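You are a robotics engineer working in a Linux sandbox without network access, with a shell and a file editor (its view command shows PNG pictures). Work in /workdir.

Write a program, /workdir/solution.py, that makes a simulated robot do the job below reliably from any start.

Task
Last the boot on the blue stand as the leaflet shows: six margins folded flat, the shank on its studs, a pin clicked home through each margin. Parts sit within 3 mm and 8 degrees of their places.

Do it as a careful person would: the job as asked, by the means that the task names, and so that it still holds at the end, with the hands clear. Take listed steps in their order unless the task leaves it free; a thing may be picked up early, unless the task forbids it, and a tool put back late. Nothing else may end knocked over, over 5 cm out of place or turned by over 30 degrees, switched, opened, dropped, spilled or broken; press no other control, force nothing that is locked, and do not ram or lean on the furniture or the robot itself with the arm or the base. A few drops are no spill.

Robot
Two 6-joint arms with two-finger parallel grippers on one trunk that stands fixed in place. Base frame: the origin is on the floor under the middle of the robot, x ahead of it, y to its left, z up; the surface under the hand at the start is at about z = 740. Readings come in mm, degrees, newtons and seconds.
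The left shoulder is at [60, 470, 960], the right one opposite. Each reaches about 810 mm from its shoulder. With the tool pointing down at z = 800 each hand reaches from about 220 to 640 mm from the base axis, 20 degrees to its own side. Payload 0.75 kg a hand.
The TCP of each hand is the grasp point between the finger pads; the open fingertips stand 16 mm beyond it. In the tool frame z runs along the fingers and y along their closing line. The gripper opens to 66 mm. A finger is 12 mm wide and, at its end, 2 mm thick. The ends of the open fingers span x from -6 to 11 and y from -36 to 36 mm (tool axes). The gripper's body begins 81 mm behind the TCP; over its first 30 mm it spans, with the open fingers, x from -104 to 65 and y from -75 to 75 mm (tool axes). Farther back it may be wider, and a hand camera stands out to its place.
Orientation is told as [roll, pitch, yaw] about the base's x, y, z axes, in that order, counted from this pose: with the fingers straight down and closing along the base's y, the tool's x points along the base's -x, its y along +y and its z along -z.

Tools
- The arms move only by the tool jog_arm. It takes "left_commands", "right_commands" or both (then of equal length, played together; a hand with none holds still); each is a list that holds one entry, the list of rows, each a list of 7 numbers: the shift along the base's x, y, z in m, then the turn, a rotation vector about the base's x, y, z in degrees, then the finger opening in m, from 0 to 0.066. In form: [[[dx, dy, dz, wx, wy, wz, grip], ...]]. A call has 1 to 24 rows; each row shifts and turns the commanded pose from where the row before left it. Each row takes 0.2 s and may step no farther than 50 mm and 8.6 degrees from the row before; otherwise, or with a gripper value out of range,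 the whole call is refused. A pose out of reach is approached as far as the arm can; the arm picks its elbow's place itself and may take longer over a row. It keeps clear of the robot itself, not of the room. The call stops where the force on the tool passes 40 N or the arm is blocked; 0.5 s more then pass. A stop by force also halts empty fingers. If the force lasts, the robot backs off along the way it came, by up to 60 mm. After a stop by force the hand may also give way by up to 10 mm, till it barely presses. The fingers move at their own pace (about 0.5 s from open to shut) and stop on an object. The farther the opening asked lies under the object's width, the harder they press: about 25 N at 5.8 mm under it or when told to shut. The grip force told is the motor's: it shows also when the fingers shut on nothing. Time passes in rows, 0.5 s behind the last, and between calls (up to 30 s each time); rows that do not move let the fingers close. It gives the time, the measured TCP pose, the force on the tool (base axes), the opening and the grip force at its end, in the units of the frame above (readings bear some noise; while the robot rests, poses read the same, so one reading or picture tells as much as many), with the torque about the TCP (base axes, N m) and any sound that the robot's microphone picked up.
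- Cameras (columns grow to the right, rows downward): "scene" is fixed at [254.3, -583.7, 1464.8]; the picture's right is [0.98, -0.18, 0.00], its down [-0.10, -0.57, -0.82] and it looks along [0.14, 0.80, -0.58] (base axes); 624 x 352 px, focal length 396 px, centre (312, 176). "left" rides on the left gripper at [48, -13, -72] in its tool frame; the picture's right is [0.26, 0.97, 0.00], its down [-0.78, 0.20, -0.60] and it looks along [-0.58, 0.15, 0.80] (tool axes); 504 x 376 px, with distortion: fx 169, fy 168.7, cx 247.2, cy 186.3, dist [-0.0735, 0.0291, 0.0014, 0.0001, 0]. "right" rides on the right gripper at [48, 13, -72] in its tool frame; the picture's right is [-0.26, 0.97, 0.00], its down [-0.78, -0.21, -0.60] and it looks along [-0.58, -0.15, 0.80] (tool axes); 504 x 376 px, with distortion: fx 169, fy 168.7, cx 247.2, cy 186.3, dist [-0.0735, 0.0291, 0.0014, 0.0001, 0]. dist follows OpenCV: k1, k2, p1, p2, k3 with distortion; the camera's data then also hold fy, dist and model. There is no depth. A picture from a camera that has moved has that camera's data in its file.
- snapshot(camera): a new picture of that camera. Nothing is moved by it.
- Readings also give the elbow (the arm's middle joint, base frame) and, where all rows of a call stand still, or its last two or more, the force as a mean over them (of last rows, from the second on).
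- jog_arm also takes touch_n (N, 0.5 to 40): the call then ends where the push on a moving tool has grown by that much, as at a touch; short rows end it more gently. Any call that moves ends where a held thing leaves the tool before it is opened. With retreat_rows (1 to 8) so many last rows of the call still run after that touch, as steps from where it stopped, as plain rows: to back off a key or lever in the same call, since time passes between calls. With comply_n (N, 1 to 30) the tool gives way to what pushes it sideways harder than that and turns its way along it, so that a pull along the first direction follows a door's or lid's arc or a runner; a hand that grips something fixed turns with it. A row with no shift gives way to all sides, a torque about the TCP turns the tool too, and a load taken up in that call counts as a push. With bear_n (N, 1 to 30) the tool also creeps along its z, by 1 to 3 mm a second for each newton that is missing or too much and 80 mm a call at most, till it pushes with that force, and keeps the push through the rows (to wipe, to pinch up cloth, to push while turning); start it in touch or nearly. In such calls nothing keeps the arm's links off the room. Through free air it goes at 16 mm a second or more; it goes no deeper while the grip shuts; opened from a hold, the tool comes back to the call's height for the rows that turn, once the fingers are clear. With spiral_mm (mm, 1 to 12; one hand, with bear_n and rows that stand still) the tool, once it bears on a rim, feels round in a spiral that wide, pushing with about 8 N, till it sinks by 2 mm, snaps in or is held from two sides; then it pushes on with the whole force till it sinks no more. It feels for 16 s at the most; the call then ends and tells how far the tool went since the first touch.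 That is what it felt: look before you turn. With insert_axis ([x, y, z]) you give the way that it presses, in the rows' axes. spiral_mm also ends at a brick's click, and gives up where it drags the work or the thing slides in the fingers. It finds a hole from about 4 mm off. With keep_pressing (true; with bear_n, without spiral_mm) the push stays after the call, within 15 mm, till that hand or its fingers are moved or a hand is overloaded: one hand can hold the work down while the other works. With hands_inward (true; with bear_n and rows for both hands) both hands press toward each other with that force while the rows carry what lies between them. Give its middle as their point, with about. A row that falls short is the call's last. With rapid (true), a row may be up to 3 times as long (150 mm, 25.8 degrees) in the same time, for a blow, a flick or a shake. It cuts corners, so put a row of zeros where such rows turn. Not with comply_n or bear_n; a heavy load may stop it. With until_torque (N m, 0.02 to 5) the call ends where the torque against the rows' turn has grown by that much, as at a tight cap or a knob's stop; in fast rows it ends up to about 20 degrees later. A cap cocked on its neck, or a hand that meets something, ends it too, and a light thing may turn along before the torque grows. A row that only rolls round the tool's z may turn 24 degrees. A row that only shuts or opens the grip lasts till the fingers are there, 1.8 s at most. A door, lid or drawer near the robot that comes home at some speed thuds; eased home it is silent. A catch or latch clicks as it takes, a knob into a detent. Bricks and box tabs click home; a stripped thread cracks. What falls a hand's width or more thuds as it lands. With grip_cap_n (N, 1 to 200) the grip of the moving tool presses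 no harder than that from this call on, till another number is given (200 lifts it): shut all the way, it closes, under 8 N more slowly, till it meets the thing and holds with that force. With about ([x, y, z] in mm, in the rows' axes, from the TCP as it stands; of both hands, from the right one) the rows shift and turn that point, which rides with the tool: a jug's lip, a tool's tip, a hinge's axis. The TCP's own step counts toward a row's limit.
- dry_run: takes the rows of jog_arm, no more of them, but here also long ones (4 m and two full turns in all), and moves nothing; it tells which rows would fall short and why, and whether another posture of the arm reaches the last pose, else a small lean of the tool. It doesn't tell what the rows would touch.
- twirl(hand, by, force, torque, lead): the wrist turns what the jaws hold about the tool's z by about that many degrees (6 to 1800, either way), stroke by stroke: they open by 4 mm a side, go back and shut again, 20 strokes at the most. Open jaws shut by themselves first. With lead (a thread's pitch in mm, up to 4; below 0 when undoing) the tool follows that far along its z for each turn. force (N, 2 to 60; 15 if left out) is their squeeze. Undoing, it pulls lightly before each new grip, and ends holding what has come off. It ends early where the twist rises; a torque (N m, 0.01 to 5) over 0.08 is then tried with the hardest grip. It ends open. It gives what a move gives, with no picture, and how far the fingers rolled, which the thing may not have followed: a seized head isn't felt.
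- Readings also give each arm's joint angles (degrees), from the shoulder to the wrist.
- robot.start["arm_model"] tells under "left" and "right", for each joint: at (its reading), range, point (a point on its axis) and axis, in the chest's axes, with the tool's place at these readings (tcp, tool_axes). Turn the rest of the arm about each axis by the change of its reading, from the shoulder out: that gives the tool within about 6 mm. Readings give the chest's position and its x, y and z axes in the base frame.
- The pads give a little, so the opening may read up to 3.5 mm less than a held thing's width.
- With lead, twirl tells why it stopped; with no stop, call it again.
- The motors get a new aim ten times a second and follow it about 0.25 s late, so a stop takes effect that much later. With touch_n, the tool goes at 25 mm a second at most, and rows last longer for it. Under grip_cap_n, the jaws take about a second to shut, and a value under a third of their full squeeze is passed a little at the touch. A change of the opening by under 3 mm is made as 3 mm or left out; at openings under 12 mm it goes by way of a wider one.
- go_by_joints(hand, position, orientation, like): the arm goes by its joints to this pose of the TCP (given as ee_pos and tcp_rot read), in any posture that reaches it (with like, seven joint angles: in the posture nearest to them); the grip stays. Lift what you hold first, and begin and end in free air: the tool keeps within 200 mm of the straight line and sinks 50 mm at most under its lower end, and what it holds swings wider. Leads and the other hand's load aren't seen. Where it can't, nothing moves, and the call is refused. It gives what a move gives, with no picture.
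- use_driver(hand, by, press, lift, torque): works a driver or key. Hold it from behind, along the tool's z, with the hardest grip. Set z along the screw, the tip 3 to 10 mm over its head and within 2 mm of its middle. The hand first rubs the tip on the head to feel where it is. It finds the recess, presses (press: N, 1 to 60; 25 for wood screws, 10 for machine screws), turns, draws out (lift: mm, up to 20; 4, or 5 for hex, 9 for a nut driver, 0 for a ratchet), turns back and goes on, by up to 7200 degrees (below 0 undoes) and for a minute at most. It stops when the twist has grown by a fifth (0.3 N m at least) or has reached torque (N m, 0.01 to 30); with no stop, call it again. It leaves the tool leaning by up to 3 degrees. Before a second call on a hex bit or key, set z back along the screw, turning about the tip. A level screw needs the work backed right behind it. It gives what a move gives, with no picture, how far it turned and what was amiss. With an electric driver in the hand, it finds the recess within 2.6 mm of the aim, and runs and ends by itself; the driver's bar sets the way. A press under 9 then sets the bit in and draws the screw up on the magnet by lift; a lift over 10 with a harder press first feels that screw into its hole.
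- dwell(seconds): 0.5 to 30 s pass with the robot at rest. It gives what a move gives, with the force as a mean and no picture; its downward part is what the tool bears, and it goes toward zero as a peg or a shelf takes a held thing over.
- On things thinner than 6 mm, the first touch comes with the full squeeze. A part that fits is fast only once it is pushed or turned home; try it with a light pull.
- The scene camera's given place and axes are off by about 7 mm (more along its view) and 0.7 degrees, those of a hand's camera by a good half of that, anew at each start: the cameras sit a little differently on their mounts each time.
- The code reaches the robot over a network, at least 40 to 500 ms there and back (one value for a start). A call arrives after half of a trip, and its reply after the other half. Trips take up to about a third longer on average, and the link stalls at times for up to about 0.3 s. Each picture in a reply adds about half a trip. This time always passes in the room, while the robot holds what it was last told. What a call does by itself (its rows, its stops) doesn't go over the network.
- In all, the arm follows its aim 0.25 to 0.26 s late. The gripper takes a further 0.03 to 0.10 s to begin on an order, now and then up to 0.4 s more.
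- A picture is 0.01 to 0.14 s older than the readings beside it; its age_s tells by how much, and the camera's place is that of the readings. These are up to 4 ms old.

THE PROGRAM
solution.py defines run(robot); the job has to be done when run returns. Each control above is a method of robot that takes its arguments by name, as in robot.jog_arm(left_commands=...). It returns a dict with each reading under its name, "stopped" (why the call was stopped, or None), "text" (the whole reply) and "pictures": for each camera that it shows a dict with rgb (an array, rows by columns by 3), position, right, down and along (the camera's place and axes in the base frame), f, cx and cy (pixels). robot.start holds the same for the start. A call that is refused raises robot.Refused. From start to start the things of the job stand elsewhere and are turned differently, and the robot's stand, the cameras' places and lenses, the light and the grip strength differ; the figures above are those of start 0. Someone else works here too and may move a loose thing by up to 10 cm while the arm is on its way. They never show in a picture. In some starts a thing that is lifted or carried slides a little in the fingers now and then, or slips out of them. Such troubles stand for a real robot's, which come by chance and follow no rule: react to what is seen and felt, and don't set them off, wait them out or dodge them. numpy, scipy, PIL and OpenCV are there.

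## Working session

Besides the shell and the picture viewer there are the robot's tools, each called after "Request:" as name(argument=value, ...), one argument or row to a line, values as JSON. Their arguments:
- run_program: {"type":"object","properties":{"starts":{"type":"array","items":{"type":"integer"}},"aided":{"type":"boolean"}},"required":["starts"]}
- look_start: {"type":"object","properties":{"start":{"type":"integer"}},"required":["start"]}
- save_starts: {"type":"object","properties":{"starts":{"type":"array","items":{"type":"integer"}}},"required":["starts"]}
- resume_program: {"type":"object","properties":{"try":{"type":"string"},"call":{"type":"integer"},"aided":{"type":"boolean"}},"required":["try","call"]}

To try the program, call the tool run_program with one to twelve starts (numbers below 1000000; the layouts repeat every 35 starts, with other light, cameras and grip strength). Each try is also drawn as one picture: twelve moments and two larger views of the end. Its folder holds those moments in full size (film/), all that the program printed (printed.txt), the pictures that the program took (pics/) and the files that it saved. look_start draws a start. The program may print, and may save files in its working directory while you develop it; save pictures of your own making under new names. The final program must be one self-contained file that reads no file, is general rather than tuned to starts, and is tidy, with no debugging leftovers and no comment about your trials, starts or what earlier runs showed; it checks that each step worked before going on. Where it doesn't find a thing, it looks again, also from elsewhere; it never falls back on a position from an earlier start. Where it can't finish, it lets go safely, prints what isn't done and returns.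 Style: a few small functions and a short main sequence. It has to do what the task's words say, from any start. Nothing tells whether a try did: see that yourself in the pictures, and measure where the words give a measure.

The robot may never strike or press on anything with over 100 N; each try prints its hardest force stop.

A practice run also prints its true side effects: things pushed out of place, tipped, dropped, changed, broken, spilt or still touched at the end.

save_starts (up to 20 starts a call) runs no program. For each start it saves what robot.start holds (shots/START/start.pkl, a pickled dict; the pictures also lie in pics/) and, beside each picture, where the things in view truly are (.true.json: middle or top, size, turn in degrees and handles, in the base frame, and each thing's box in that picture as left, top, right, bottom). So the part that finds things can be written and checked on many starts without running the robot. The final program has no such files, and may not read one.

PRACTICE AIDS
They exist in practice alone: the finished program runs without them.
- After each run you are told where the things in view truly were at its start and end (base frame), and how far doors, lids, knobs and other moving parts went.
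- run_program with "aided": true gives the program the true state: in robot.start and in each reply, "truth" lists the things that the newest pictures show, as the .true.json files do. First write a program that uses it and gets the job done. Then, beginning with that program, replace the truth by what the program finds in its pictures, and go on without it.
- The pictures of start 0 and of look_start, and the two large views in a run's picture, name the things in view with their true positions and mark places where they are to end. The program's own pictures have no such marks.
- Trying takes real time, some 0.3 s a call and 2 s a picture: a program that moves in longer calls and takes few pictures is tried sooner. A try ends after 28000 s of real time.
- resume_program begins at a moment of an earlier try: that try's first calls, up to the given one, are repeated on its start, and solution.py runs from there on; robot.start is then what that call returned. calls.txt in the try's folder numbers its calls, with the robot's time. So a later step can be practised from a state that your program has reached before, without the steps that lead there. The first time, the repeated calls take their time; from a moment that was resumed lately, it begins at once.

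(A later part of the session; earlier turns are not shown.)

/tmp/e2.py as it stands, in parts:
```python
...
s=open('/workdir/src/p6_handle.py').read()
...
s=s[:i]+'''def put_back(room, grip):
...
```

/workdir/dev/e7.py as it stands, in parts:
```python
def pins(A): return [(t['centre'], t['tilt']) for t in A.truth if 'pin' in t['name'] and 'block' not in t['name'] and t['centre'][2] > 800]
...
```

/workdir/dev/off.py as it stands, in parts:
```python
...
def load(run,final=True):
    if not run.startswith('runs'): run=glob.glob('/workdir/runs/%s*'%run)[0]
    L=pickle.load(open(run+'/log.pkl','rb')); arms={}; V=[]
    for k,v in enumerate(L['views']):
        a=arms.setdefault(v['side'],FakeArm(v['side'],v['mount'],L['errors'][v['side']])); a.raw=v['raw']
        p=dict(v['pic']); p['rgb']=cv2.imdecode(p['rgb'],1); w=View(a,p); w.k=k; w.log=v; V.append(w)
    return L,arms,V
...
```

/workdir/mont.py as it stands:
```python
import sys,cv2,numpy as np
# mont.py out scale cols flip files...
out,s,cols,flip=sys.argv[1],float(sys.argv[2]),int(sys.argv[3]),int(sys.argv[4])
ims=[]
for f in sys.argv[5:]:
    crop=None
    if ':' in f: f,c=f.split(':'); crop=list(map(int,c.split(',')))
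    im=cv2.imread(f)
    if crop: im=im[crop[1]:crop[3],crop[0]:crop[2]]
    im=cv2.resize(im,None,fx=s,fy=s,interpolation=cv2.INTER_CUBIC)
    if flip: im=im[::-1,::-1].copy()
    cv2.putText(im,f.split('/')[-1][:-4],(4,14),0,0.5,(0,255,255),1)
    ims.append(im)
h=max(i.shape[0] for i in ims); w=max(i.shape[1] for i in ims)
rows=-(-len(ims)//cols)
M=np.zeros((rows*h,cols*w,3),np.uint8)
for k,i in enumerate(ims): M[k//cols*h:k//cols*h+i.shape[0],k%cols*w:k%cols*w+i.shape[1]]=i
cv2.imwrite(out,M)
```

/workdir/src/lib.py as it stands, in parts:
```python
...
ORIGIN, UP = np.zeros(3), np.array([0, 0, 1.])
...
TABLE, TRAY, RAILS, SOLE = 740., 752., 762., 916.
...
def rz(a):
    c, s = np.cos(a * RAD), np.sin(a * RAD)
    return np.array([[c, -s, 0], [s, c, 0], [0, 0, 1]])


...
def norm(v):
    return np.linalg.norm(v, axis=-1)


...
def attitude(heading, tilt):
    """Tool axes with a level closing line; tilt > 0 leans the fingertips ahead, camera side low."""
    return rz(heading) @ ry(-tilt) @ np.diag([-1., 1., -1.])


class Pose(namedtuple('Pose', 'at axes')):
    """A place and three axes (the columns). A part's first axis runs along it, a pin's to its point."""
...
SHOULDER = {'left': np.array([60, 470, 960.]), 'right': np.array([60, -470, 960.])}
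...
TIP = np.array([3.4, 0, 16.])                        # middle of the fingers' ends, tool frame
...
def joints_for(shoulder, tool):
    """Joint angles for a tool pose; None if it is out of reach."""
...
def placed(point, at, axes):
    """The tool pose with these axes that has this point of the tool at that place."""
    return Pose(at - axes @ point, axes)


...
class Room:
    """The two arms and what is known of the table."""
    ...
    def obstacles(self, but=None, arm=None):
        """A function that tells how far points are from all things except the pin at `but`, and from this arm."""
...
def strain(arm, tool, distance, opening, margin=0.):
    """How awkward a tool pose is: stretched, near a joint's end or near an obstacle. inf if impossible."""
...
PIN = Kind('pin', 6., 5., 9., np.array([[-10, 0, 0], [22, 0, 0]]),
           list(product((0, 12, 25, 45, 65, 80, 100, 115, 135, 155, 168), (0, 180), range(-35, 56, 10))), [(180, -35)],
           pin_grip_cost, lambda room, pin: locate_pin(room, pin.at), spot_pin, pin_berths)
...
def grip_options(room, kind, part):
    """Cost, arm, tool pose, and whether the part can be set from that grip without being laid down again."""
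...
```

Request:
run_program(
  starts=[1057,1059,1052,1054,1056],
  aided=true,
)

```text
start 1057: the program ran to its end; ended at 1158 s after 676 calls; force stops 0; side effects: none; picture: runs/050_start1057/film.png
truly, at the start (base frame, mm): steel shank middle [543.0, -20.0, 762.0], turned -90.0 degrees; red lasting pin middle [425.0, 85.0, 746.0], turned 159.0 degrees; red lasting pin middle [505.0, 37.0, 750.0], turned 152.0 degrees; red lasting pin middle [582.0, -171.0, 746.0], turned 27.0 degrees; red lasting pin middle [402.0, -119.0, 746.0], turned -115.0 degrees; red lasting pin middle [338.0, 95.0, 746.0], turned -78.0 degrees; red lasting pin middle [466.0, -105.0, 746.0], turned -136.0 degrees; near ball margin middle [474.0, 171.0, 926.0], turned to 77.9 degrees (shut 0.0, open 80.0); near waist margin middle [480.0, 224.0, 926.0], turned to 75.9 degrees (shut 0.0, open 80.0); near heel margin middle [484.0, 277.0, 926.0], turned to 77.1 degrees (shut 0.0, open 80.0); far ball margin middle [550.0, 171.0, 926.0], turned to 76.6 degrees (shut 0.0, open 80.0); far waist margin middle [546.0, 224.0, 926.0], turned to 74.1 degrees (shut 0.0, open 80.0); far heel margin middle [542.0, 277.0, 926.0], turned to 74.5 degrees (shut 0.0, open 80.0); pin block middle [498.0, -20.0, 750.0], turned -90.0 degrees
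truly, at the end (base frame, mm): steel shank middle [513.0, 243.0, 919.0], turned -89.0 degrees; red lasting pin middle [533.0, 277.0, 923.0], turned 123.0 degrees; red lasting pin middle [489.0, 224.0, 923.0], turned 16.0 degrees; red lasting pin middle [493.0, 277.0, 923.0], turned 99.0 degrees; red lasting pin middle [537.0, 224.0, 923.0], turned 128.0 degrees; red lasting pin middle [540.0, 171.0, 923.0], turned 88.0 degrees; red lasting pin middle [484.0, 171.0, 923.0], turned 78.0 degrees; near heel margin middle [491.0, 277.0, 917.0], turned to -0.0 degrees (shut 0.0, open 80.0); press bar middle [388.0, -545.0, 746.0], turned -90.0 degrees; far heel margin middle [535.0, 277.0, 917.0], turned to -0.0 degrees (shut 0.0, open 80.0); near waist margin middle [487.0, 223.0, 917.0], turned to -0.0 degrees (shut 0.0, open 80.0); brown heel lift middle [419.0, -360.0, 744.0], turned -100.0 degrees; far waist margin middle [539.0, 223.0, 917.0], turned to -0.0 degrees (shut 0.0, open 80.0); near ball margin middle [482.0, 171.0, 917.0], turned to -0.0 degrees (shut 0.0, open 80.0); far ball margin middle [543.0, 171.0, 917.0], turned to -0.0 degrees (shut 0.0, open 80.0); orange heel lift middle [420.0, -730.0, 744.0], turned -83.0 degrees
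truly, parts that move: near ball margin turns from 0 (shut) to 80 (open) degrees: 77.9 at the start, -0 to 77.9 on the way, -0 at the end; near waist margin turns from 0 (shut) to 80 (open) degrees: 75.9 at the start, -0 to 75.9 on the way, -0 at the end; near heel margin turns from 0 (shut) to 80 (open) degrees: 77.1 at the start, -0 to 77.1 on the way, -0 at the end; far ball margin turns from 0 (shut) to 80 (open) degrees: 76.6 at the start, -0 to 76.6 on the way, -0 at the end; far waist margin turns from 0 (shut) to 80 (open) degrees: 74.1 at the start, -0 to 74.1 on the way, -0 at the end; far heel margin turns from 0 (shut) to 80 (open) degrees: 74.5 at the start, -0 to 74.5 on the way, -0 at the end
9.0 t1
[657 1127s] spot_pin v102 by [ 0.2 -0.5  0. ] at [492.9 285.1 927.4] TRUE [493.0, 277.0, 928.0] y99.0 t1
[660 1131s] TEXT ['heard: snap']
[661 1132s] click_in grip True CLICK  from [0. 0. 0.] 15:0.3,0.0,-0.8 18:0.1,0.3,-1.7 21:0.1,0.1,-4.9
[661 1132s]   depth -1.1
[661 1132s] pin_sinks True h-89 t54 from [-0.1  0.8] to [0.1 1.3] 6:7.3 9:5.4 12:4.4 15:3.9 18:3.0 21:-0.3 21:-0.9
[670 1147s] final [[24.2, -0.2, 12.2], [-23.9, -0.3, 12.0], [20.9, 52.3, 11.7], [-19.9, 52.6, 12.3], [-27.8, -57.0, 10.3], [27.4, -53.5, 11.9]]
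[676 1158s] DONE
[676 1158s] END real 703 s, cpu 43 s, 106 pictures

start 1059: the program ran to its end; ended at 1024 s after 546 calls; force stops 0; side effects: none; picture: runs/050_start1059/film.png
truly, at the start (base frame, mm): steel shank middle [456.0, 33.0, 762.0], turned -90.0 degrees; red lasting pin middle [312.0, 140.0, 746.0], turned 80.0 degrees; red lasting pin middle [265.0, -36.0, 746.0], turned 165.0 degrees; red lasting pin middle [420.0, 64.0, 752.0], turned 162.0 degrees; red lasting pin middle [525.0, -29.0, 746.0], turned -36.0 degrees; red lasting pin middle [270.0, 52.0, 746.0], turned -163.0 degrees; red lasting pin middle [333.0, 264.0, 746.0], turned 89.0 degrees; near ball margin middle [374.0, 221.0, 926.0], turned to 77.9 degrees (shut 0.0, open 80.0); near waist margin middle [380.0, 274.0, 926.0], turned to 75.9 degrees (shut 0.0, open 80.0); near heel margin middle [384.0, 327.0, 926.0], turned to 77.1 degrees (shut 0.0, open 80.0); far ball margin middle [450.0, 221.0, 926.0], turned to 76.6 degrees (shut 0.0, open 80.0); far waist margin middle [446.0, 274.0, 926.0], turned to 74.1 degrees (shut 0.0, open 80.0); far heel margin middle [442.0, 327.0, 926.0], turned to 74.5 degrees (shut 0.0, open 80.0); pin block middle [411.0, 34.0, 750.0], turned -90.0 degrees; orange heel lift middle [410.0, -220.0, 744.0], turned -88.0 degrees; brown heel lift middle [319.0, -310.0, 744.0], turned -100.0 degrees
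truly, at the end (base frame, mm): steel shank middle [413.0, 294.0, 919.0], turned 90.0 degrees; red lasting pin middle [433.0, 327.0, 923.0], turned 91.0 degrees; red lasting pin middle [440.0, 221.0, 923.0], turned 29.0 degrees; red lasting pin middle [393.0, 327.0, 923.0], turned 82.0 degrees; red lasting pin middle [389.0, 274.0, 923.0], turned 98.0 degrees; red lasting pin middle [437.0, 274.0, 923.0], turned 91.0 degrees; red lasting pin middle [384.0, 221.0, 923.0], turned 100.0 degrees; near heel margin middle [391.0, 327.0, 917.0], turned to -0.0 degrees (shut 0.0, open 80.0); far heel margin middle [435.0, 327.0, 917.0], turned to -0.0 degrees (shut 0.0, open 80.0); near waist margin middle [387.0, 273.0, 917.0], turned to -0.0 degrees (shut 0.0, open 80.0); far waist margin middle [439.0, 273.0, 917.0], turned to -0.0 degrees (shut 0.0, open 80.0); near ball margin middle [382.0, 221.0, 917.0], turned to -0.0 degrees (shut 0.0, open 80.0); press bar middle [288.0, -495.0, 746.0], turned -90.0 degrees; far ball margin middle [443.0, 221.0, 917.0], turned to -0.0 degrees (shut 0.0, open 80.0); brown heel lift middle [319.0, -310.0, 744.0], turned -100.0 degrees; orange flannel middle [354.0, 660.0, 759.0], its own corners [[268.0, 655.0, 741.0], [362.0, 591.0, 742.0], [458.0, 658.0, 742.0], [291.0, 747.0, 745.0]], 30% lying open
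truly, parts that move: near ball margin turns from 0 (shut) to 80 (open) degrees: 77.9 at the start, -0 to 77.9 on the way, -0 at the end; near waist margin turns from 0 (shut) to 80 (open) degrees: 75.9 at the start, -0 to 75.9 on the way, -0 at the end; near heel margin turns from 0 (shut) to 80 (open) degrees: 77.1 at the start, -0 to 77.1 on the way, -0 at the end; far ball margin turns from 0 (shut) to 80 (open) degrees: 76.6 at the start, -0 to 76.6 on the way, -0 at the end; far waist margin turns from 0 (shut) to 80 (open) degrees: 74.1 at the start, -0 to 74.1 on the way, -0 at the end; far heel margin turns from 0 (shut) to 80 (open) degrees: 74.5 at the start, -0 to 74.5 on the way, -0 at the end
 spot_pin v77 by [ 0.3 -0.8  0. ] at [387.  329.9 928.3] TRUE [393.0, 326.0, 928.0] y83.0 t3
[530 994s] TEXT ['heard: snap']
[531 996s] click_in grip True CLICK  from [0. 0. 0.] 15:-0.1,0.4,-0.6 18:-0.2,0.4,-1.1 21:0.0,0.6,-2.2 24:0.0,1.1,-5.2
[531 996s]   depth -1.0
[531 996s] pin_sinks True h-90 t56 from [0.7 0.4] to [-0.3  2.3] 6:8.9 9:7.1 12:5.3 15:4.9 18:4.5 21:3.3 24:0.3 21:-0.8
[540 1013s] final [[24.1, -0.7, 12.5], [-20.8, 52.9, 13.2], [-23.7, -0.6, 12.4], [20.8, 52.6, 11.9], [27.2, -53.7, 12.5], [-29.3, -53.7, 12.5]]
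[546 1024s] DONE
[546 1024s] END real 622 s, cpu 36 s, 81 pictures

start 1052: the program ran to its end; ended at 1549 s after 826 calls; force stops 1, the hardest at 40 N; side effects: none; picture: runs/050_start1052/film.png
truly, at the start (base frame, mm): steel shank middle [475.0, -90.0, 762.0], turned -87.0 degrees; red lasting pin middle [407.0, 48.0, 750.0], turned -144.0 degrees; red lasting pin middle [286.0, 0.0, 746.0], turned -175.0 degrees; red lasting pin middle [445.0, -209.0, 746.0], turned -38.0 degrees; red lasting pin middle [517.0, -198.0, 746.0], turned 174.0 degrees; red lasting pin middle [539.0, -56.0, 746.0], turned -90.0 degrees; near ball margin middle [424.0, 121.0, 926.0], turned to 77.9 degrees (shut 0.0, open 80.0); near waist margin middle [430.0, 174.0, 926.0], turned to 75.9 degrees (shut 0.0, open 80.0); near heel margin middle [434.0, 227.0, 926.0], turned to 77.1 degrees (shut 0.0, open 80.0); far ball margin middle [500.0, 121.0, 926.0], turned to 76.6 degrees (shut 0.0, open 80.0); far waist margin middle [496.0, 174.0, 926.0], turned to 74.1 degrees (shut 0.0, open 80.0); far heel margin middle [492.0, 227.0, 926.0], turned to 74.5 degrees (shut 0.0, open 80.0); pin block middle [430.0, -93.0, 750.0], turned -87.0 degrees; orange heel lift middle [460.0, -320.0, 744.0], turned -88.0 degrees; brown heel lift middle [369.0, -410.0, 744.0], turned -100.0 degrees; black top piece middle [548.0, -320.0, 744.0], turned -98.0 degrees
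truly, at the end (base frame, mm): steel shank middle [463.0, 193.0, 919.0], turned -89.0 degrees; red lasting pin middle [483.0, 227.0, 923.0], turned -167.0 degrees; red lasting pin middle [490.0, 121.0, 923.0], turned 75.0 degrees; red lasting pin middle [487.0, 174.0, 923.0], turned 121.0 degrees; red lasting pin middle [434.0, 121.0, 923.0], turned 77.0 degrees; red lasting pin middle [439.0, 174.0, 923.0], turned 127.0 degrees; red lasting pin middle [443.0, 227.0, 923.0], turned 78.0 degrees; near heel margin middle [441.0, 227.0, 917.0], turned to -0.0 degrees (shut 0.0, open 80.0); far heel margin middle [485.0, 227.0, 917.0], turned to -0.0 degrees (shut 0.0, open 80.0); brown heel lift middle [369.0, -410.0, 744.0], turned -100.0 degrees; near waist margin middle [437.0, 173.0, 917.0], turned to -0.0 degrees (shut 0.0, open 80.0); press bar middle [338.0, -595.0, 746.0], turned -90.0 degrees; far waist margin middle [489.0, 173.0, 917.0], turned to -0.0 degrees (shut 0.0, open 80.0); near ball margin middle [432.0, 121.0, 917.0], turned to -0.0 degrees (shut 0.0, open 80.0); orange heel lift middle [460.0, -320.0, 744.0], turned -88.0 degrees; far ball margin middle [493.0, 121.0, 917.0], turned to -0.0 degrees (shut 0.0, open 80.0)
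truly, parts that move: near ball margin turns from 0 (shut) to 80 (open) degrees: 77.9 at the start, -0 to 77.9 on the way, -0 at the end; near waist margin turns from 0 (shut) to 80 (open) degrees: 75.9 at the start, -0 to 75.9 on the way, -0 at the end; near heel margin turns from 0 (shut) to 80 (open) degrees: 77.1 at the start, -0 to 77.1 on the way, -0 at the end; far ball margin turns from 0 (shut) to 80 (open) degrees: 76.6 at the start, -0 to 76.6 on the way, -0 at the end; far waist margin turns from 0 (shut) to 80 (open) degrees: 74.1 at the start, -0 to 74.1 on the way, -0 at the end; far heel margin turns from 0 (shut) to 80 (open) degrees: 74.5 at the start, -0 to 74.5 on the way, -0 at the end
50.9 225.1 954.1] TRUE [445.0, 224.0, 954.0] y78.0 t1
[801 1510s]   depth 10.6
[801 1510s] pin_sinks False h-90 t55 from [-1.4 -2.1] to [-1.3 -2.5] 6:10.6
[810 1521s] TEXT ['heard: snap']
[812 1523s] click_in grip True CLICK  from [0. 0. 0.] 15:0.2,-0.0,0.0
[812 1523s]   depth -0.9
[812 1523s] pin_sinks True h-90 t55 from [-0.2  0.8] to [-0.1  0.9] 6:5.5 9:3.2 12:-0.8 15:-0.8 15:-0.9
[821 1539s] final [[23.9, -1.2, 12.3], [20.4, 53.2, 12.0], [-24.1, -1.1, 12.4], [-29.0, -54.9, 10.7], [27.1, -53.4, 12.3], [-20.0, 52.9, 12.6]]
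[826 1549s] DONE
[826 1549s] END real 997 s, cpu 54 s, 129 pictures

start 1054: the program ran to its end; ended at 1193 s after 633 calls; force stops 0; side effects: none; picture: runs/050_start1054/film.png
truly, at the start (base frame, mm): steel shank middle [493.0, -20.0, 762.0], turned -90.0 degrees; red lasting pin middle [356.0, 155.0, 746.0], turned 66.0 degrees; red lasting pin middle [410.0, 109.0, 751.0], turned -180.0 degrees; red lasting pin middle [346.0, 8.0, 746.0], turned -81.0 degrees; red lasting pin middle [589.0, -49.0, 746.0], turned -121.0 degrees; red lasting pin middle [291.0, -65.0, 746.0], turned 150.0 degrees; red lasting pin middle [550.0, -133.0, 746.0], turned -33.0 degrees; near ball margin middle [424.0, 171.0, 926.0], turned to 77.9 degrees (shut 0.0, open 80.0); near waist margin middle [430.0, 224.0, 926.0], turned to 75.9 degrees (shut 0.0, open 80.0); near heel margin middle [434.0, 277.0, 926.0], turned to 77.1 degrees (shut 0.0, open 80.0); far ball margin middle [500.0, 171.0, 926.0], turned to 76.6 degrees (shut 0.0, open 80.0); far waist margin middle [496.0, 224.0, 926.0], turned to 74.1 degrees (shut 0.0, open 80.0); far heel margin middle [492.0, 277.0, 926.0], turned to 74.5 degrees (shut 0.0, open 80.0); pin block middle [448.0, -20.0, 750.0], turned -90.0 degrees; orange heel lift middle [460.0, -270.0, 744.0], turned -88.0 degrees
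truly, at the end (base frame, mm): steel shank middle [464.0, 244.0, 919.0], turned -90.0 degrees; red lasting pin middle [434.0, 171.0, 923.0], turned 92.0 degrees; red lasting pin middle [439.0, 224.0, 923.0], turned 94.0 degrees; red lasting pin middle [487.0, 224.0, 923.0], turned 92.0 degrees; red lasting pin middle [483.0, 277.0, 923.0], turned 115.0 degrees; red lasting pin middle [491.0, 172.0, 923.0], turned 136.0 degrees; red lasting pin middle [443.0, 277.0, 923.0], turned 81.0 degrees; near heel margin middle [441.0, 277.0, 917.0], turned to -0.0 degrees (shut 0.0, open 80.0); far heel margin middle [485.0, 277.0, 917.0], turned to -0.0 degrees (shut 0.0, open 80.0); near waist margin middle [437.0, 223.0, 917.0], turned to -0.0 degrees (shut 0.0, open 80.0); far waist margin middle [489.0, 223.0, 917.0], turned to -0.0 degrees (shut 0.0, open 80.0); press bar middle [338.0, -545.0, 746.0], turned -90.0 degrees; near ball margin middle [432.0, 171.0, 917.0], turned to -0.0 degrees (shut 0.0, open 80.0); brown heel lift middle [369.0, -360.0, 744.0], turned -100.0 degrees; far ball margin middle [493.0, 171.0, 917.0], turned to -0.0 degrees (shut 0.0, open 80.0); orange heel lift middle [460.0, -270.0, 744.0], turned -88.0 degrees
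truly, parts that move: near ball margin turns from 0 (shut) to 80 (open) degrees: 77.9 at the start, -0 to 77.9 on the way, -0 at the end; near waist margin turns from 0 (shut) to 80 (open) degrees: 75.9 at the start, -0 to 75.9 on the way, -0 at the end; near heel margin turns from 0 (shut) to 80 (open) degrees: 77.1 at the start, -0 to 77.1 on the way, -0 at the end; far ball margin turns from 0 (shut) to 80 (open) degrees: 76.6 at the start, -0 to 76.6 on the way, -0 at the end; far waist margin turns from 0 (shut) to 80 (open) degrees: 74.1 at the start, -0 to 74.1 on the way, -0 at the end; far heel margin turns from 0 (shut) to 80 (open) degrees: 74.5 at the start, -0 to 74.5 on the way, -0 at the end
9.0 t1
[615 1161s] spot_pin v94 by [ 0.5 -0.5 -0. ] at [445.5 272.7 926.5] TRUE [443.0, 277.0, 927.0] y80.0 t1
[618 1165s] TEXT ['heard: snap']
[619 1166s] click_in grip True CLICK  from [0. 0. 0.] 15:0.1,0.1,-0.4 18:-0.1,0.2,-2.8 21:0.1,0.4,-4.7
[619 1166s]   depth -1.2
[619 1166s] pin_sinks True h-88 t55 from [-0.3  0.7] to [-0.3  1.2] 6:7.4 9:4.9 12:4.1 15:3.6 18:1.2 21:-0.7 21:-0.7
[628 1183s] final [[20.7, 52.7, 11.9], [24.4, -0.9, 12.2], [-23.9, -0.7, 12.2], [-28.9, -56.2, 9.9], [-20.0, 53.2, 13.2], [27.5, -52.2, 12.9]]
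[633 1193s] DONE
[633 1193s] END real 739 s, cpu 43 s, 98 pictures

start 1056: the program ran to its end; ended at 1095 s after 627 calls; force stops 0; side effects: none; picture: runs/050_start1056/film.png
truly, at the start (base frame, mm): steel shank middle [477.0, -110.0, 762.0], turned -100.0 degrees; red lasting pin middle [473.0, -3.0, 746.0], turned -29.0 degrees; red lasting pin middle [537.0, -150.0, 746.0], turned 179.0 degrees; red lasting pin middle [561.0, 60.0, 746.0], turned -128.0 degrees; red lasting pin middle [301.0, 117.0, 746.0], turned -9.0 degrees; red lasting pin middle [568.0, -149.0, 746.0], turned -91.0 degrees; red lasting pin middle [562.0, -59.0, 746.0], turned 24.0 degrees; near ball margin middle [424.0, 121.0, 926.0], turned to 77.9 degrees (shut 0.0, open 80.0); near waist margin middle [430.0, 174.0, 926.0], turned to 75.9 degrees (shut 0.0, open 80.0); near heel margin middle [434.0, 227.0, 926.0], turned to 77.1 degrees (shut 0.0, open 80.0); far ball margin middle [500.0, 121.0, 926.0], turned to 76.6 degrees (shut 0.0, open 80.0); far waist margin middle [496.0, 174.0, 926.0], turned to 74.1 degrees (shut 0.0, open 80.0); far heel margin middle [492.0, 227.0, 926.0], turned to 74.5 degrees (shut 0.0, open 80.0); pin block middle [433.0, -102.0, 750.0], turned -100.0 degrees; orange heel lift middle [460.0, -320.0, 744.0], turned -88.0 degrees
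truly, at the end (base frame, mm): steel shank middle [463.0, 193.0, 919.0], turned -90.0 degrees; red lasting pin middle [483.0, 227.0, 923.0], turned 84.0 degrees; red lasting pin middle [434.0, 121.0, 923.0], turned 8.0 degrees; red lasting pin middle [487.0, 174.0, 923.0], turned 144.0 degrees; red lasting pin middle [490.0, 121.0, 923.0], turned 77.0 degrees; red lasting pin middle [443.0, 226.0, 923.0], turned 89.0 degrees; red lasting pin middle [439.0, 174.0, 923.0], turned 106.0 degrees; near heel margin middle [441.0, 227.0, 917.0], turned to -0.0 degrees (shut 0.0, open 80.0); brown heel lift middle [369.0, -410.0, 744.0], turned -100.0 degrees; press bar middle [338.0, -595.0, 746.0], turned -90.0 degrees; far heel margin middle [485.0, 227.0, 917.0], turned to -0.0 degrees (shut 0.0, open 80.0); near waist margin middle [437.0, 173.0, 917.0], turned to -0.0 degrees (shut 0.0, open 80.0); orange heel lift middle [460.0, -320.0, 744.0], turned -88.0 degrees; far waist margin middle [489.0, 173.0, 917.0], turned to -0.0 degrees (shut 0.0, open 80.0); cream heel lift middle [550.0, -411.0, 744.0], turned -100.0 degrees; near ball margin middle [432.0, 121.0, 917.0], turned to -0.0 degrees (shut 0.0, open 80.0)
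truly, parts that move: near ball margin turns from 0 (shut) to 80 (open) degrees: 77.9 at the start, -0 to 77.9 on the way, -0 at the end; near waist margin turns from 0 (shut) to 80 (open) degrees: 75.9 at the start, -0 to 75.9 on the way, -0 at the end; near heel margin turns from 0 (shut) to 80 (open) degrees: 77.1 at the start, -0 to 77.1 on the way, -0 at the end; far ball margin turns from 0 (shut) to 80 (open) degrees: 76.6 at the start, -0 to 76.6 on the way, -0 at the end; far waist margin turns from 0 (shut) to 80 (open) degrees: 74.1 at the start, -0 to 74.1 on the way, -0 at the end; far heel margin turns from 0 (shut) to 80 (open) degrees: 74.5 at the start, -0 to 74.5 on the way, -0 at the end
0 t1
[608 1065s] spot_pin v87 by [-0.2 -0.5 -0. ] at [445.1 223.4 927.4] TRUE [443.0, 226.0, 928.0] y89.0 t4
[611 1069s] TEXT ['heard: snap']
[612 1070s] click_in grip True CLICK  from [0. 0. 0.] 15:0.0,0.1,-0.6 18:-0.1,0.3,-2.6 21:-0.1,0.2,-4.7
[612 1070s]   depth -0.3
[612 1070s] pin_sinks True h-90 t54 from [-0.1 -0.9] to [-0.1  0.2] 6:8.5 9:6.6 12:4.2 15:3.5 18:1.6 21:-0.6 21:-0.6
[621 1084s] final [[20.4, 52.7, 12.4], [-24.0, -0.8, 12.8], [23.9, -0.2, 12.4], [-20.2, 52.0, 13.7], [-29.1, -54.2, 11.3], [26.9, -53.5, 12.0]]
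[627 1095s] DONE
[627 1095s] END real 673 s, cpu 40 s, 91 pictures
```

```bash
cd /workdir && ls runs/049_start1057/pics | grep png | sed -n '1,12p' | tr '\n' ' '; cat runs/049_start1057/pics/$(ls runs/049_start1057/pics | grep json | sed -n 30p) | head -c 600; echo; cat dev/mont.py; python - <<'E'
import json,glob,os
for f in sorted(glob.glob('/workdir/runs/049_start1057/pics/*.json')):
    j=json.load(open(f)); n=os.path.basename(f)
    k=int(n[:3])
    if 28<=k<=130: print(n[:-5], [round(x) for x in j['position']], end=' | ')
E
```

```text
000_left.png 000_right.png 000_scene.png 004_left.png 006_left.png 009_left.png 012_left.png 014_left.png 017_left.png 019_left.png 022_left.png 024_left.png {"position": [468.4, -87.2, 870.5], "right": [0.9649, 0.2491, -0.0832], "down": [0.2569, -0.8292, 0.4965], "along": [0.0547, -0.5004, -0.864], "f": 169.0, "cx": 247.2, "cy": 186.3, "fy": 168.7, "dist": [-0.0735, 0.0291, 0.0014, 0.0001, 0], "model": "radial", "age_s": 0.044}
import sys, cv2, numpy as np
d=sys.argv[1]; out=sys.argv[2]; names=sys.argv[3:]
ims=[]
for n in names:
    im=cv2.imread(f'{d}/pics/{n}.png')
    im=cv2.resize(im,(504,376))
    cv2.putText(im,n,(5,20),0,0.7,(0,255,255),2)
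    ims.append(im)
while len(ims)%3: ims.append(np.zeros_like(ims[0]))
cv2.imwrite(out,np.vstack([np.hstack(ims[i:i+3]) for i in range(0,len(ims),3)]))
029_left [406, 257, 1081] | 032_left [561, 423, 1029] | 034_left [334, 354, 1020] | 037_left [320, 192, 1024] | 039_left [360, 149, 1003] | 042_left [340, -2, 945] | 044_left [229, -59, 904] | 049_right [325, -155, 1020] | 052_right [432, -223, 973] | 054_right [355, -103, 999] | 057_right [483, -176, 900] | 059_right [392, -186, 852] | 062_right [484, -108, 879] | 065_right [348, -159, 851] | 067_right [421, -117, 862] | 070_right [356, -66, 848] | 072_right [468, -87, 870] | 111_left [503, 283, 1054] | 
```

```bash
cd /workdir && grep 'survey\|locate_pin\|take\|lay_down\|TROUBLE\|cost\|attempt' runs/050_start1057/printed.txt | cut -c1-230 | head -40
```

```text
[57 109s] survey v26 shank [546.  -12.7 762. ] y-87 e0 block [547.3 -12.7 762. ] y-90 e0 pins [[433.0, 91.0, 746.0], [510.0, 51.0, 749.0], [408.0, -108.0, 748.0], [474.0, -94.0, 747.0], [583.0, -166.0, 746.0], [339.0, 106.0, 748.0
[136 238s] cheapest cost 18.5 (no hand gets a grip on the shank)
[154 260s] take right h75 t40 w12.0 held [ 3.6  0.  15.8] a-40 TRUE [543.0, -20.0, 762.0] y-90.0 t0
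[161 272s] lay_down right h100 t41 [369.3  -3.  742. ] y-80 e0
[178 306s] take left h-81 t20 w12.0 held [ 3.1 -0.  16.2] a160 TRUE [367.0, -4.0, 742.0] y-82.0 t0
[223 372s] locate_pin v40 [339.  105.7 746.9] y-77 e0 shaft [0.0, 0.02, 0.24, 0.33] TRUE [338.0, 95.0, 746.0] y-78.0 t90
[235 393s] take left h91 t-35 w10.4 held [ 3.1  0.  11.8] a35 TRUE [338.0, 95.0, 746.0] y-78.0 t90
[262 441s] locate_pin v45 [ 407.9 -107.6  747.3] y-113 e0 shaft [0.0, 0.0, 0.23, 0.25] TRUE [402.0, -119.0, 746.0] y-115.0 t90
[279 461s] take right h67 t15 w10.4 held [ 8.   0.  10.1] a-17 TRUE [402.0, -119.0, 746.0] y-115.0 t90
[286 471s] lay_down right h80 t16 [368.5  -3.1 746. ] y-100 e0
[292 488s] locate_pin v48 [372.2  -1.1 747. ] y-100 e0 shaft [0.01, 0.0, 0.25, 0.25] TRUE [368.0, -13.0, 746.0] y-10.0 t90
[305 507s] take left h80 t-35 w10.4 held [ 4.3  0.  12.8] a35 TRUE [368.0, -13.0, 746.0] y-10.0 t90
[333 557s] locate_pin v53 [432.7  89.5 746. ] y160 e0 shaft [0.17, 0.0, 0.0, 0.0] TRUE [425.0, 85.0, 746.0] y159.0 t90
[347 582s] take left h160 t-15 w10.4 held [ 3.6 -0.  11.3] a-165 TRUE [425.0, 85.0, 746.0] y159.0 t90
[354 596s] lay_down left h-100 t-16 [364.6 100.8 746. ] y-100 e0
[358 602s] locate_pin v56 [363.1 101.  747.1] y-99 e0 shaft [0.0, 0.03, 0.27, 0.21] TRUE [360.0, 90.0, 746.0] y170.0 t90
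[361 612s]   TROUBLE in spot_pin the pin is not where it was
set_pin, attempt 1: the pin is not where it was
[393 669s] survey v70 shank [546.  -12.7 762. ] y-87 e0 block [546.8 -12.  762. ] y-89 e0 pins [[510.0, 50.0, 751.0], [583.0, -165.0, 747.0], [473.0, -94.0, 749.0], [423.0, 61.0, 749.0]]
[400 693s] locate_pin v72 [423.2  60.4 746.5] y-99 e0 shaft [0.02, 0.0, 0.25, 0.4] TRUE [420.0, 48.0, 746.0] y-10.0 t90
[415 714s] take left h-99 t5 w10.8 held [ 2.2  0.  10.5] a175 TRUE [420.0, 48.0, 746.0] y-10.0 t90
[423 725s] lay_down left h-100 t6 [365.7  64.5 746. ] y-100 e0
[428 737s] locate_pin v75 [366.2  63.  746.6] y-100 e0 shaft [0.01, 0.0, 0.26, 0.28] TRUE [362.0, 51.0, 746.0] y-11.0 t90
[443 755s] take left h80 t-35 w10.4 held [ 5.  -0.  13.3] a35 TRUE [362.0, 51.0, 746.0] y-11.0 t90
[467 801s] locate_pin v80 [473.3 -94.6 748.3] y-136 e0 shaft [0.0, 0.0, 0.14, 0.26] TRUE [466.0, -105.0, 746.0] y-136.0 t90
[479 818s] take right h44 t15 w10.4 held [ 3.9 -0.  11.2] a-16 TRUE [466.0, -105.0, 746.0] y-136.0 t90
[486 829s] lay_down right h80 t16 [369.   -1.2 746. ] y-100 e0
[492 846s] locate_pin v83 [368.4  -0.2 746.6] y-100 e0 shaft [0.0, 0.0, 0.21, 0.27] TRUE [364.0, -12.0, 746.0] y170.0 t90
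[504 864s] take left h80 t-35 w10.4 held [ 3.3  0.  12.2] a35 TRUE [364.0, -12.0, 746.0] y170.0 t90
[528 909s] locate_pin v88 [509.8  49.2 748.4] y-116 e17 shaft [0.0, 0.0, 0.1, 0.03] TRUE [505.0, 37.0, 750.0] y152.0 t108
[528 909s] cheapest cost 18.1 (no hand gets a grip on the pin)
[548 936s] take right h64 t35 w10.4 held [ 4.1  0.  14.9] a-52 TRUE [505.0, 37.0, 750.0] y152.0 t108
[555 948s] lay_down right h100 t52 [366.8  99.6 746. ] y-80 e0
[562 965s] locate_pin v91 [369.9  93.4 746.7] y-78 e0 shaft [0.0, 0.0, 0.18, 0.34] TRUE [369.0, 82.0, 746.0] y-169.0 t90
[578 994s] take left h102 t-35 w10.8 held [ 4.6  0.  13.2] a35 TRUE [369.0, 82.0, 746.0] y-169.0 t90
[605 1043s] locate_pin v96 [ 581.7 -166.   750.4] y28 e0 shaft [0.17, 0.23, 0.02, 0.01] TRUE [582.0, -171.0, 746.0] y27.0 t90
[617 1056s] take right h28 t25 w10.4 held [ 1.3  0.  12.4] a155 TRUE [582.0, -171.0, 746.0] y27.0 t90
[623 1067s] lay_down right h40 t25 [400.5  66.  746. ] y40 e0
[631 1090s] locate_pin v99 [402.   68.2 746.8] y40 e0 shaft [0.26, 0.52, 0.02, 0.02] TRUE [404.0, 65.0, 746.0] y130.0 t90
[646 1111s] take left h-152 t-35 w10.8 held [ 4.1  0.  12.6] a35 TRUE [404.0, 65.0, 746.0] y130.0 t90
```

```bash
cd /workdir && cat > dev/follow.py <<'E'
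# crops round a base-frame point in all pictures of a try that see it
import json,glob,os,sys,cv2,numpy as np
run=sys.argv[1]; P=np.array(eval(sys.argv[2]),float); half=float(sys.argv[3]); lo,hi=int(sys.argv[4]),int(sys.argv[5]); ims=[]
for f in sorted(glob.glob('/workdir/runs/%s/pics/*.json'%run),key=lambda f:int(os.path.basename(f).split('_')[0])):
    n=os.path.basename(f)[:-5]; k=int(n.split('_')[0])
    if 'scene' in n or not lo<=k<=hi: continue
    j=json.load(open(f)); R=np.array([j['right'],j['down'],j['along']]); l=R@(P-j['position'])
    if l[2]<50 or np.linalg.norm(l)>float(sys.argv[6]): continue
    K=np.array([[j['f'],0,j['cx']],[0,j['fy'],j['cy']],[0,0,1]])
    g=np.arange(half,-half,-half/75); X,Y=np.meshgrid(g,g,indexing='ij'); W=P+np.stack([X,Y,0*X],-1)
    L=(W.reshape(-1,3)-j['position'])@R.T
    px=cv2.projectPoints(L,np.zeros(3),np.zeros(3),K,np.array(j['dist'],float))[0].reshape(150,150,2).astype(np.float32)
    if not (20<px[75,75,0]<484 and 10<px[75,75,1]<280): continue
    im=cv2.remap(cv2.imread(f[:-5]+'.png'),px[...,0],px[...,1],cv2.INTER_CUBIC); cv2.putText(im,n[:-3],(2,14),0,.5,(0,255,255),1); ims.append(im)
print(len(ims)); ims=ims[:48]
while len(ims)%8: ims.append(0*ims[0])
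cv2.imwrite('/workdir/v/a.png',np.vstack([np.hstack(ims[i:i+8]) for i in range(0,len(ims),8)]))
E
python dev/follow.py 049_start1057 '[515,50,746]' 75 40 900 420
```

```text
148
```

View /workdir/v/a.png

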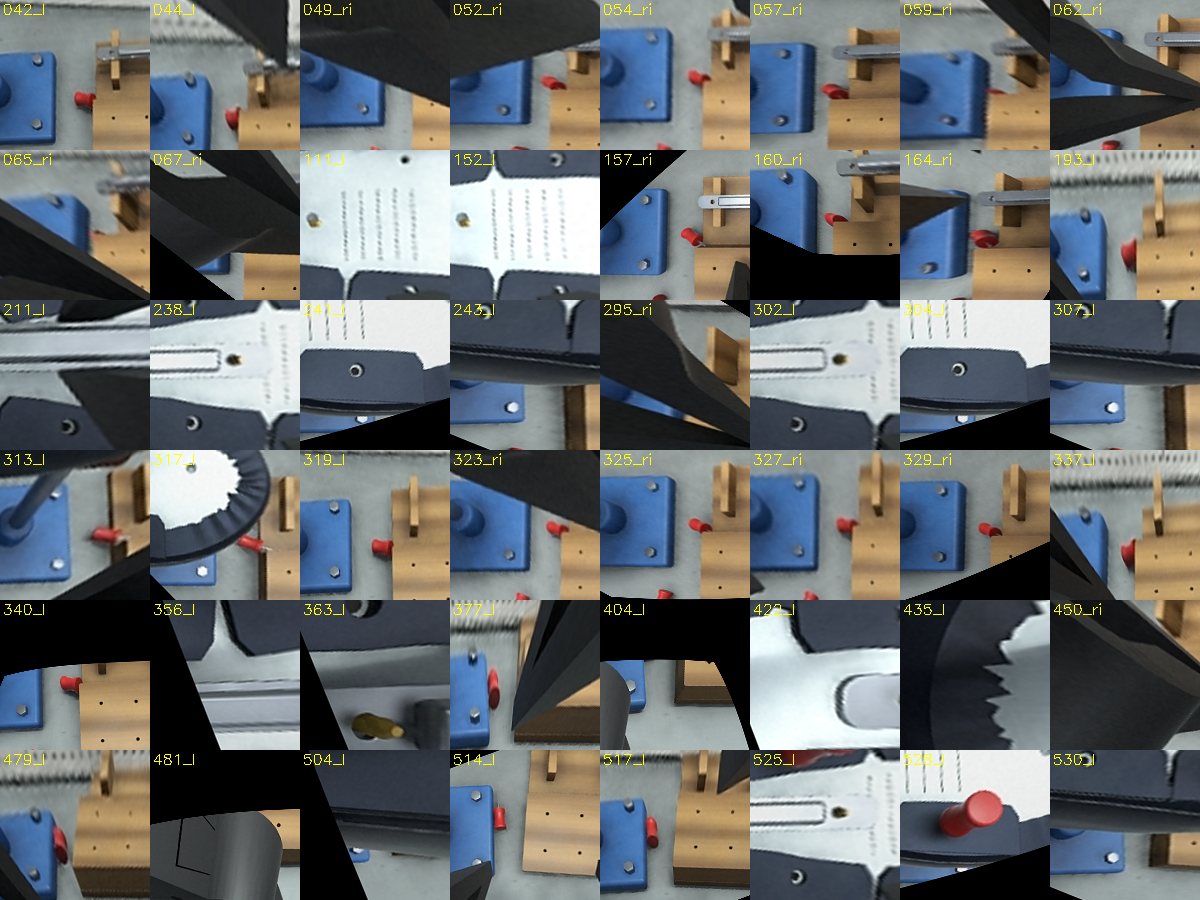

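```bash
cd /workdir && ls runs/049_start1057/pics | grep png | awk -F_ '$1>=290 && $1<=410' | tr '\n' ' '; python dev/mont.py runs/049_start1057 v/a.png 329_right 333_left 337_left 340_left 374_left 377_left 2>&1 | tail -1
```

```text
292_right.png 295_right.png 302_left.png 304_left.png 307_left.png 309_left.png 311_left.png 313_left.png 315_left.png 317_left.png 319_left.png 323_right.png 325_right.png 327_right.png 329_right.png 333_left.png 337_left.png 340_left.png 356_left.png 363_left.png 374_left.png 377_left.png 381_left.png 398_left.png 400_left.png 404_left.png 
```

```bash
cd /workdir && python dev/mont.py runs/049_start1057 v/a.png 292_right 295_right 337_left 340_left 374_left 377_left; sed -n '289,302p' runs/049_start1057/calls.txt | tr '\n' ';'
```

```text
289 488.9 s snapshot;290 495.1 s jog_arm;291 500.8 s jog_arm;292 503.3 s jog_arm;293 503.4 s snapshot;294 509.1 s jog_arm;295 513.7 s jog_arm;296 513.7 s snapshot;297 519.9 s jog_arm;298 523.6 s jog_arm;299 523.7 s snapshot;300 525.1 s jog_arm;301 525.9 s jog_arm;302 526.7 s jog_arm;
```

View /workdir/v/a.png

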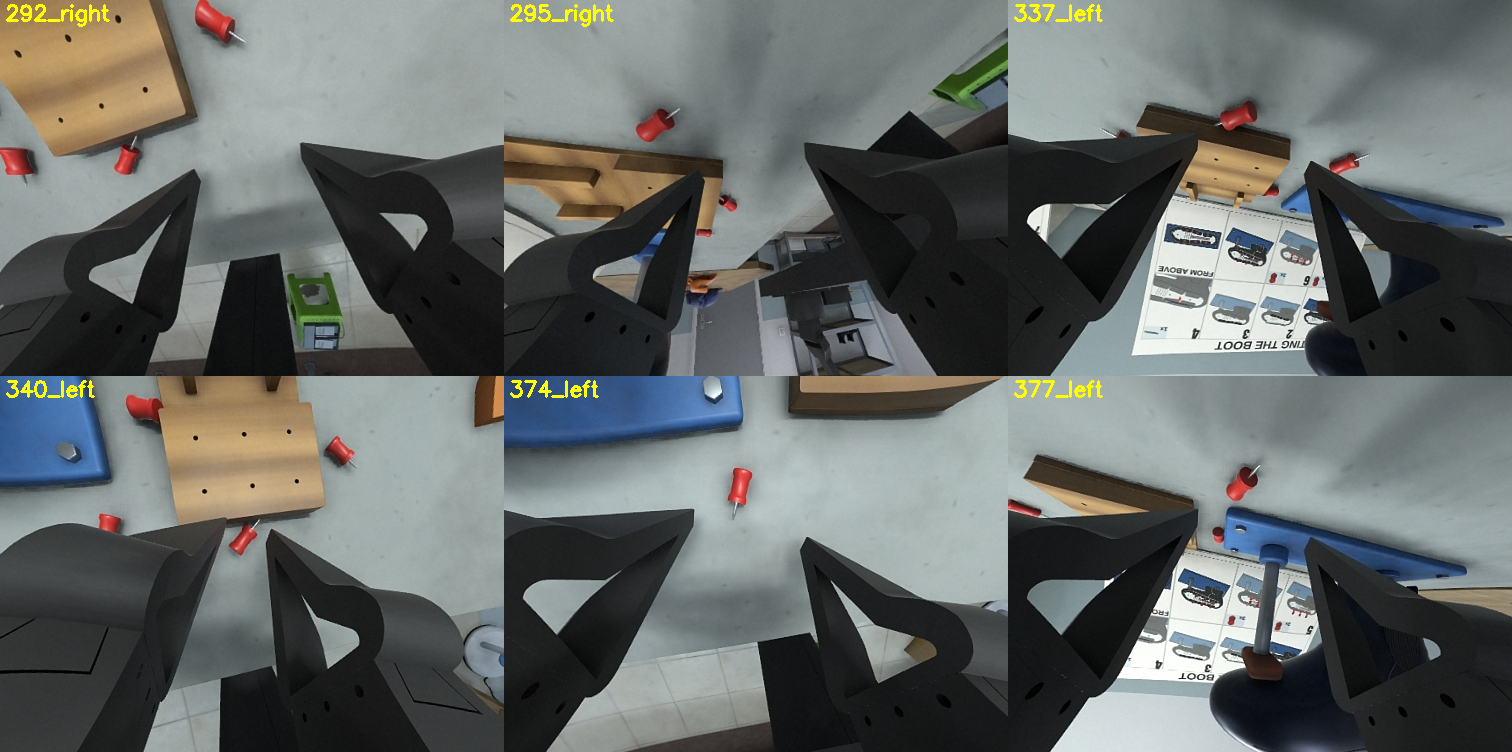

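```bash
cd /workdir/dev && cat > fake.py <<'E'
from off import *
class FA(Arm):
    def __init__(s,side):
        s.side=side; s.error=np.zeros(15); s.width=s.opening=66.; s.held=s.kind=None
        s.raw=joints_for(SHOULDER[side],Pose(SHOULDER[side]+[230,0,90],attitude(0,0))); s.mount=Pose(np.array([48.4,-12.6 if side=='left' else 12.6,-72.4]),np.eye(3))
def fake(boot,block,yaw,pins):
    r=Room.__new__(Room); r.left,r.right=r.arms=FA('left'),FA('right')
    r.boot=Pose(np.array([*boot,SOLE],float),np.eye(3)); r.block=Pose(np.array([*block,RAILS],float),rz(yaw)); r.shank=r.block
    r.pins=[np.array(p,float) for p in pins]; r.pinned=[]; r.folded=r.seated=True; r.mishaps=[]; r.tried=[]; r.block_home=None; r.rounds=r.gatherings=0
    return r
E
cat > g8.py <<'E'
from fake import *
room=fake((513,224),(543,-20),-90,[(531,69,746)])
pin=Pose(room.pins[0],rz(4)); d=room.obstacles(but=pin.at)
print(min(grip_options(room,PIN,pin),key=lambda o:o[0],default=None))
for name,at in (('top',pin.at+6*UP),('behind',pin.at+[28,-4,-3]),('behind hi',pin.at+[18,-4,-1]),('mid',pin.at+[-30,-4,-3]),('end',pin.at+[-80,-6,-3])):
    o=sorted((strain(a,placed(TIP,at,attitude(h,t)),d,0),a.side,h,t) for a in room.arms for h in range(-180,180,10) for t in range(-50,61,5))
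    print(name,[(round(c,1),*r) for c,*r in o[:3]], [(round(c,1),*r) for c,*r in o if r[0]=='left'][:3])
# map of grip costs round there
for y in range(70,30,-8):
    print(y,[ '%4.0f'%min((o[0] for o in grip_options(room,PIN,Pose(np.array([x,y,746.]),rz(4)))),default=np.inf) for x in range(440,580,20)])
E
time python g8.py
```

```text
None
top [(np.float64(0.7), 'left', -170, -45), (np.float64(2.8), 'left', -170, -40), (np.float64(2.9), 'left', -160, -45)] [(np.float64(0.7), 'left', -170, -45), (np.float64(2.8), 'left', -170, -40), (np.float64(2.9), 'left', -160, -45)]
behind [(np.float64(6.2), 'left', -180, -45), (np.float64(12.1), 'left', 10, 50), (np.float64(12.9), 'left', -170, -40)] [(np.float64(6.2), 'left', -180, -45), (np.float64(12.1), 'left', 10, 50), (np.float64(12.9), 'left', -170, -40)]
behind hi [(np.float64(2.7), 'left', -180, -45), (np.float64(7.6), 'left', -170, -45), (np.float64(7.7), 'left', -170, -40)] [(np.float64(2.7), 'left', -180, -45), (np.float64(7.6), 'left', -170, -45), (np.float64(7.7), 'left', -170, -40)]
mid [(np.float64(0.1), 'left', -170, -40), (np.float64(0.1), 'left', -180, -40), (np.float64(0.3), 'left', -170, -35)] [(np.float64(0.1), 'left', -170, -40), (np.float64(0.1), 'left', -180, -40), (np.float64(0.3), 'left', -170, -35)]
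end [(np.float64(0.0), 'left', -180, -35), (np.float64(0.0), 'left', -180, -30), (np.float64(0.0), 'left', -180, -25)] [(np.float64(0.0), 'left', -180, -35), (np.float64(0.0), 'left', -180, -30), (np.float64(0.0), 'left', -180, -25)]
70 ['   1', '   1', '  38', ' inf', ' inf', ' inf', ' inf']
62 ['   2', '   3', '  24', '  30', '  34', '  49', '  68']
54 ['   5', '   6', '   7', '  13', '   7', ' inf', '  40']
46 ['  29', '  35', '  32', '  31', '  25', '  41', '  43']
38 ['  44', ' inf', '  57', '  52', '  36', '  62', ' inf']
real	0m2.776s
user	0m2.874s
sys	0m0.040s
```

```bash
cd /workdir && python dev/follow.py 049_start1059 '[415,50,750]' 70 600 1200 175; grep -n 'stop\|force' runs/049_start1059/calls.txt | head
```

```text
3
```

View /workdir/v/a.png

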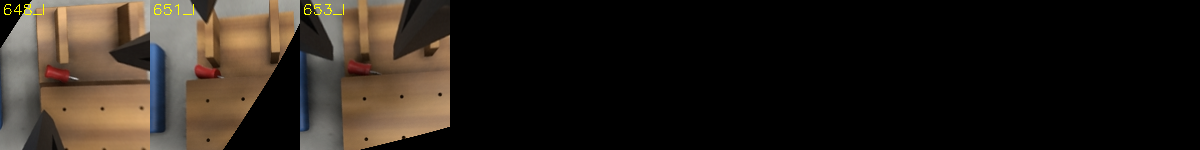

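```bash
cd /workdir && ./mk.sh && cp src/lib.py solution.py && cmp solution.py final_v3.py && wc -l solution.py && ls && ls runs | tail -20
```

```text
1707 solution.py
dev
final_v1.py
final_v2.py
final_v3.py
mk.sh
mont.py
pics
runs
shots
solution.py
src
src_v1
src_v10
src_v2
src_v3
src_v4
src_v5
src_v6
src_v7
src_v8_before_click
src_v9
start0
tab.py
up.py
v
048_start632
048_start639
048_start701
049_start1051
049_start1052
049_start1053
049_start1054
049_start1055
049_start1056
049_start1057
049_start1058
049_start1059
049_start1060
049_start1061
049_start1062
050_start1052
050_start1054
050_start1056
050_start1057
050_start1059
```

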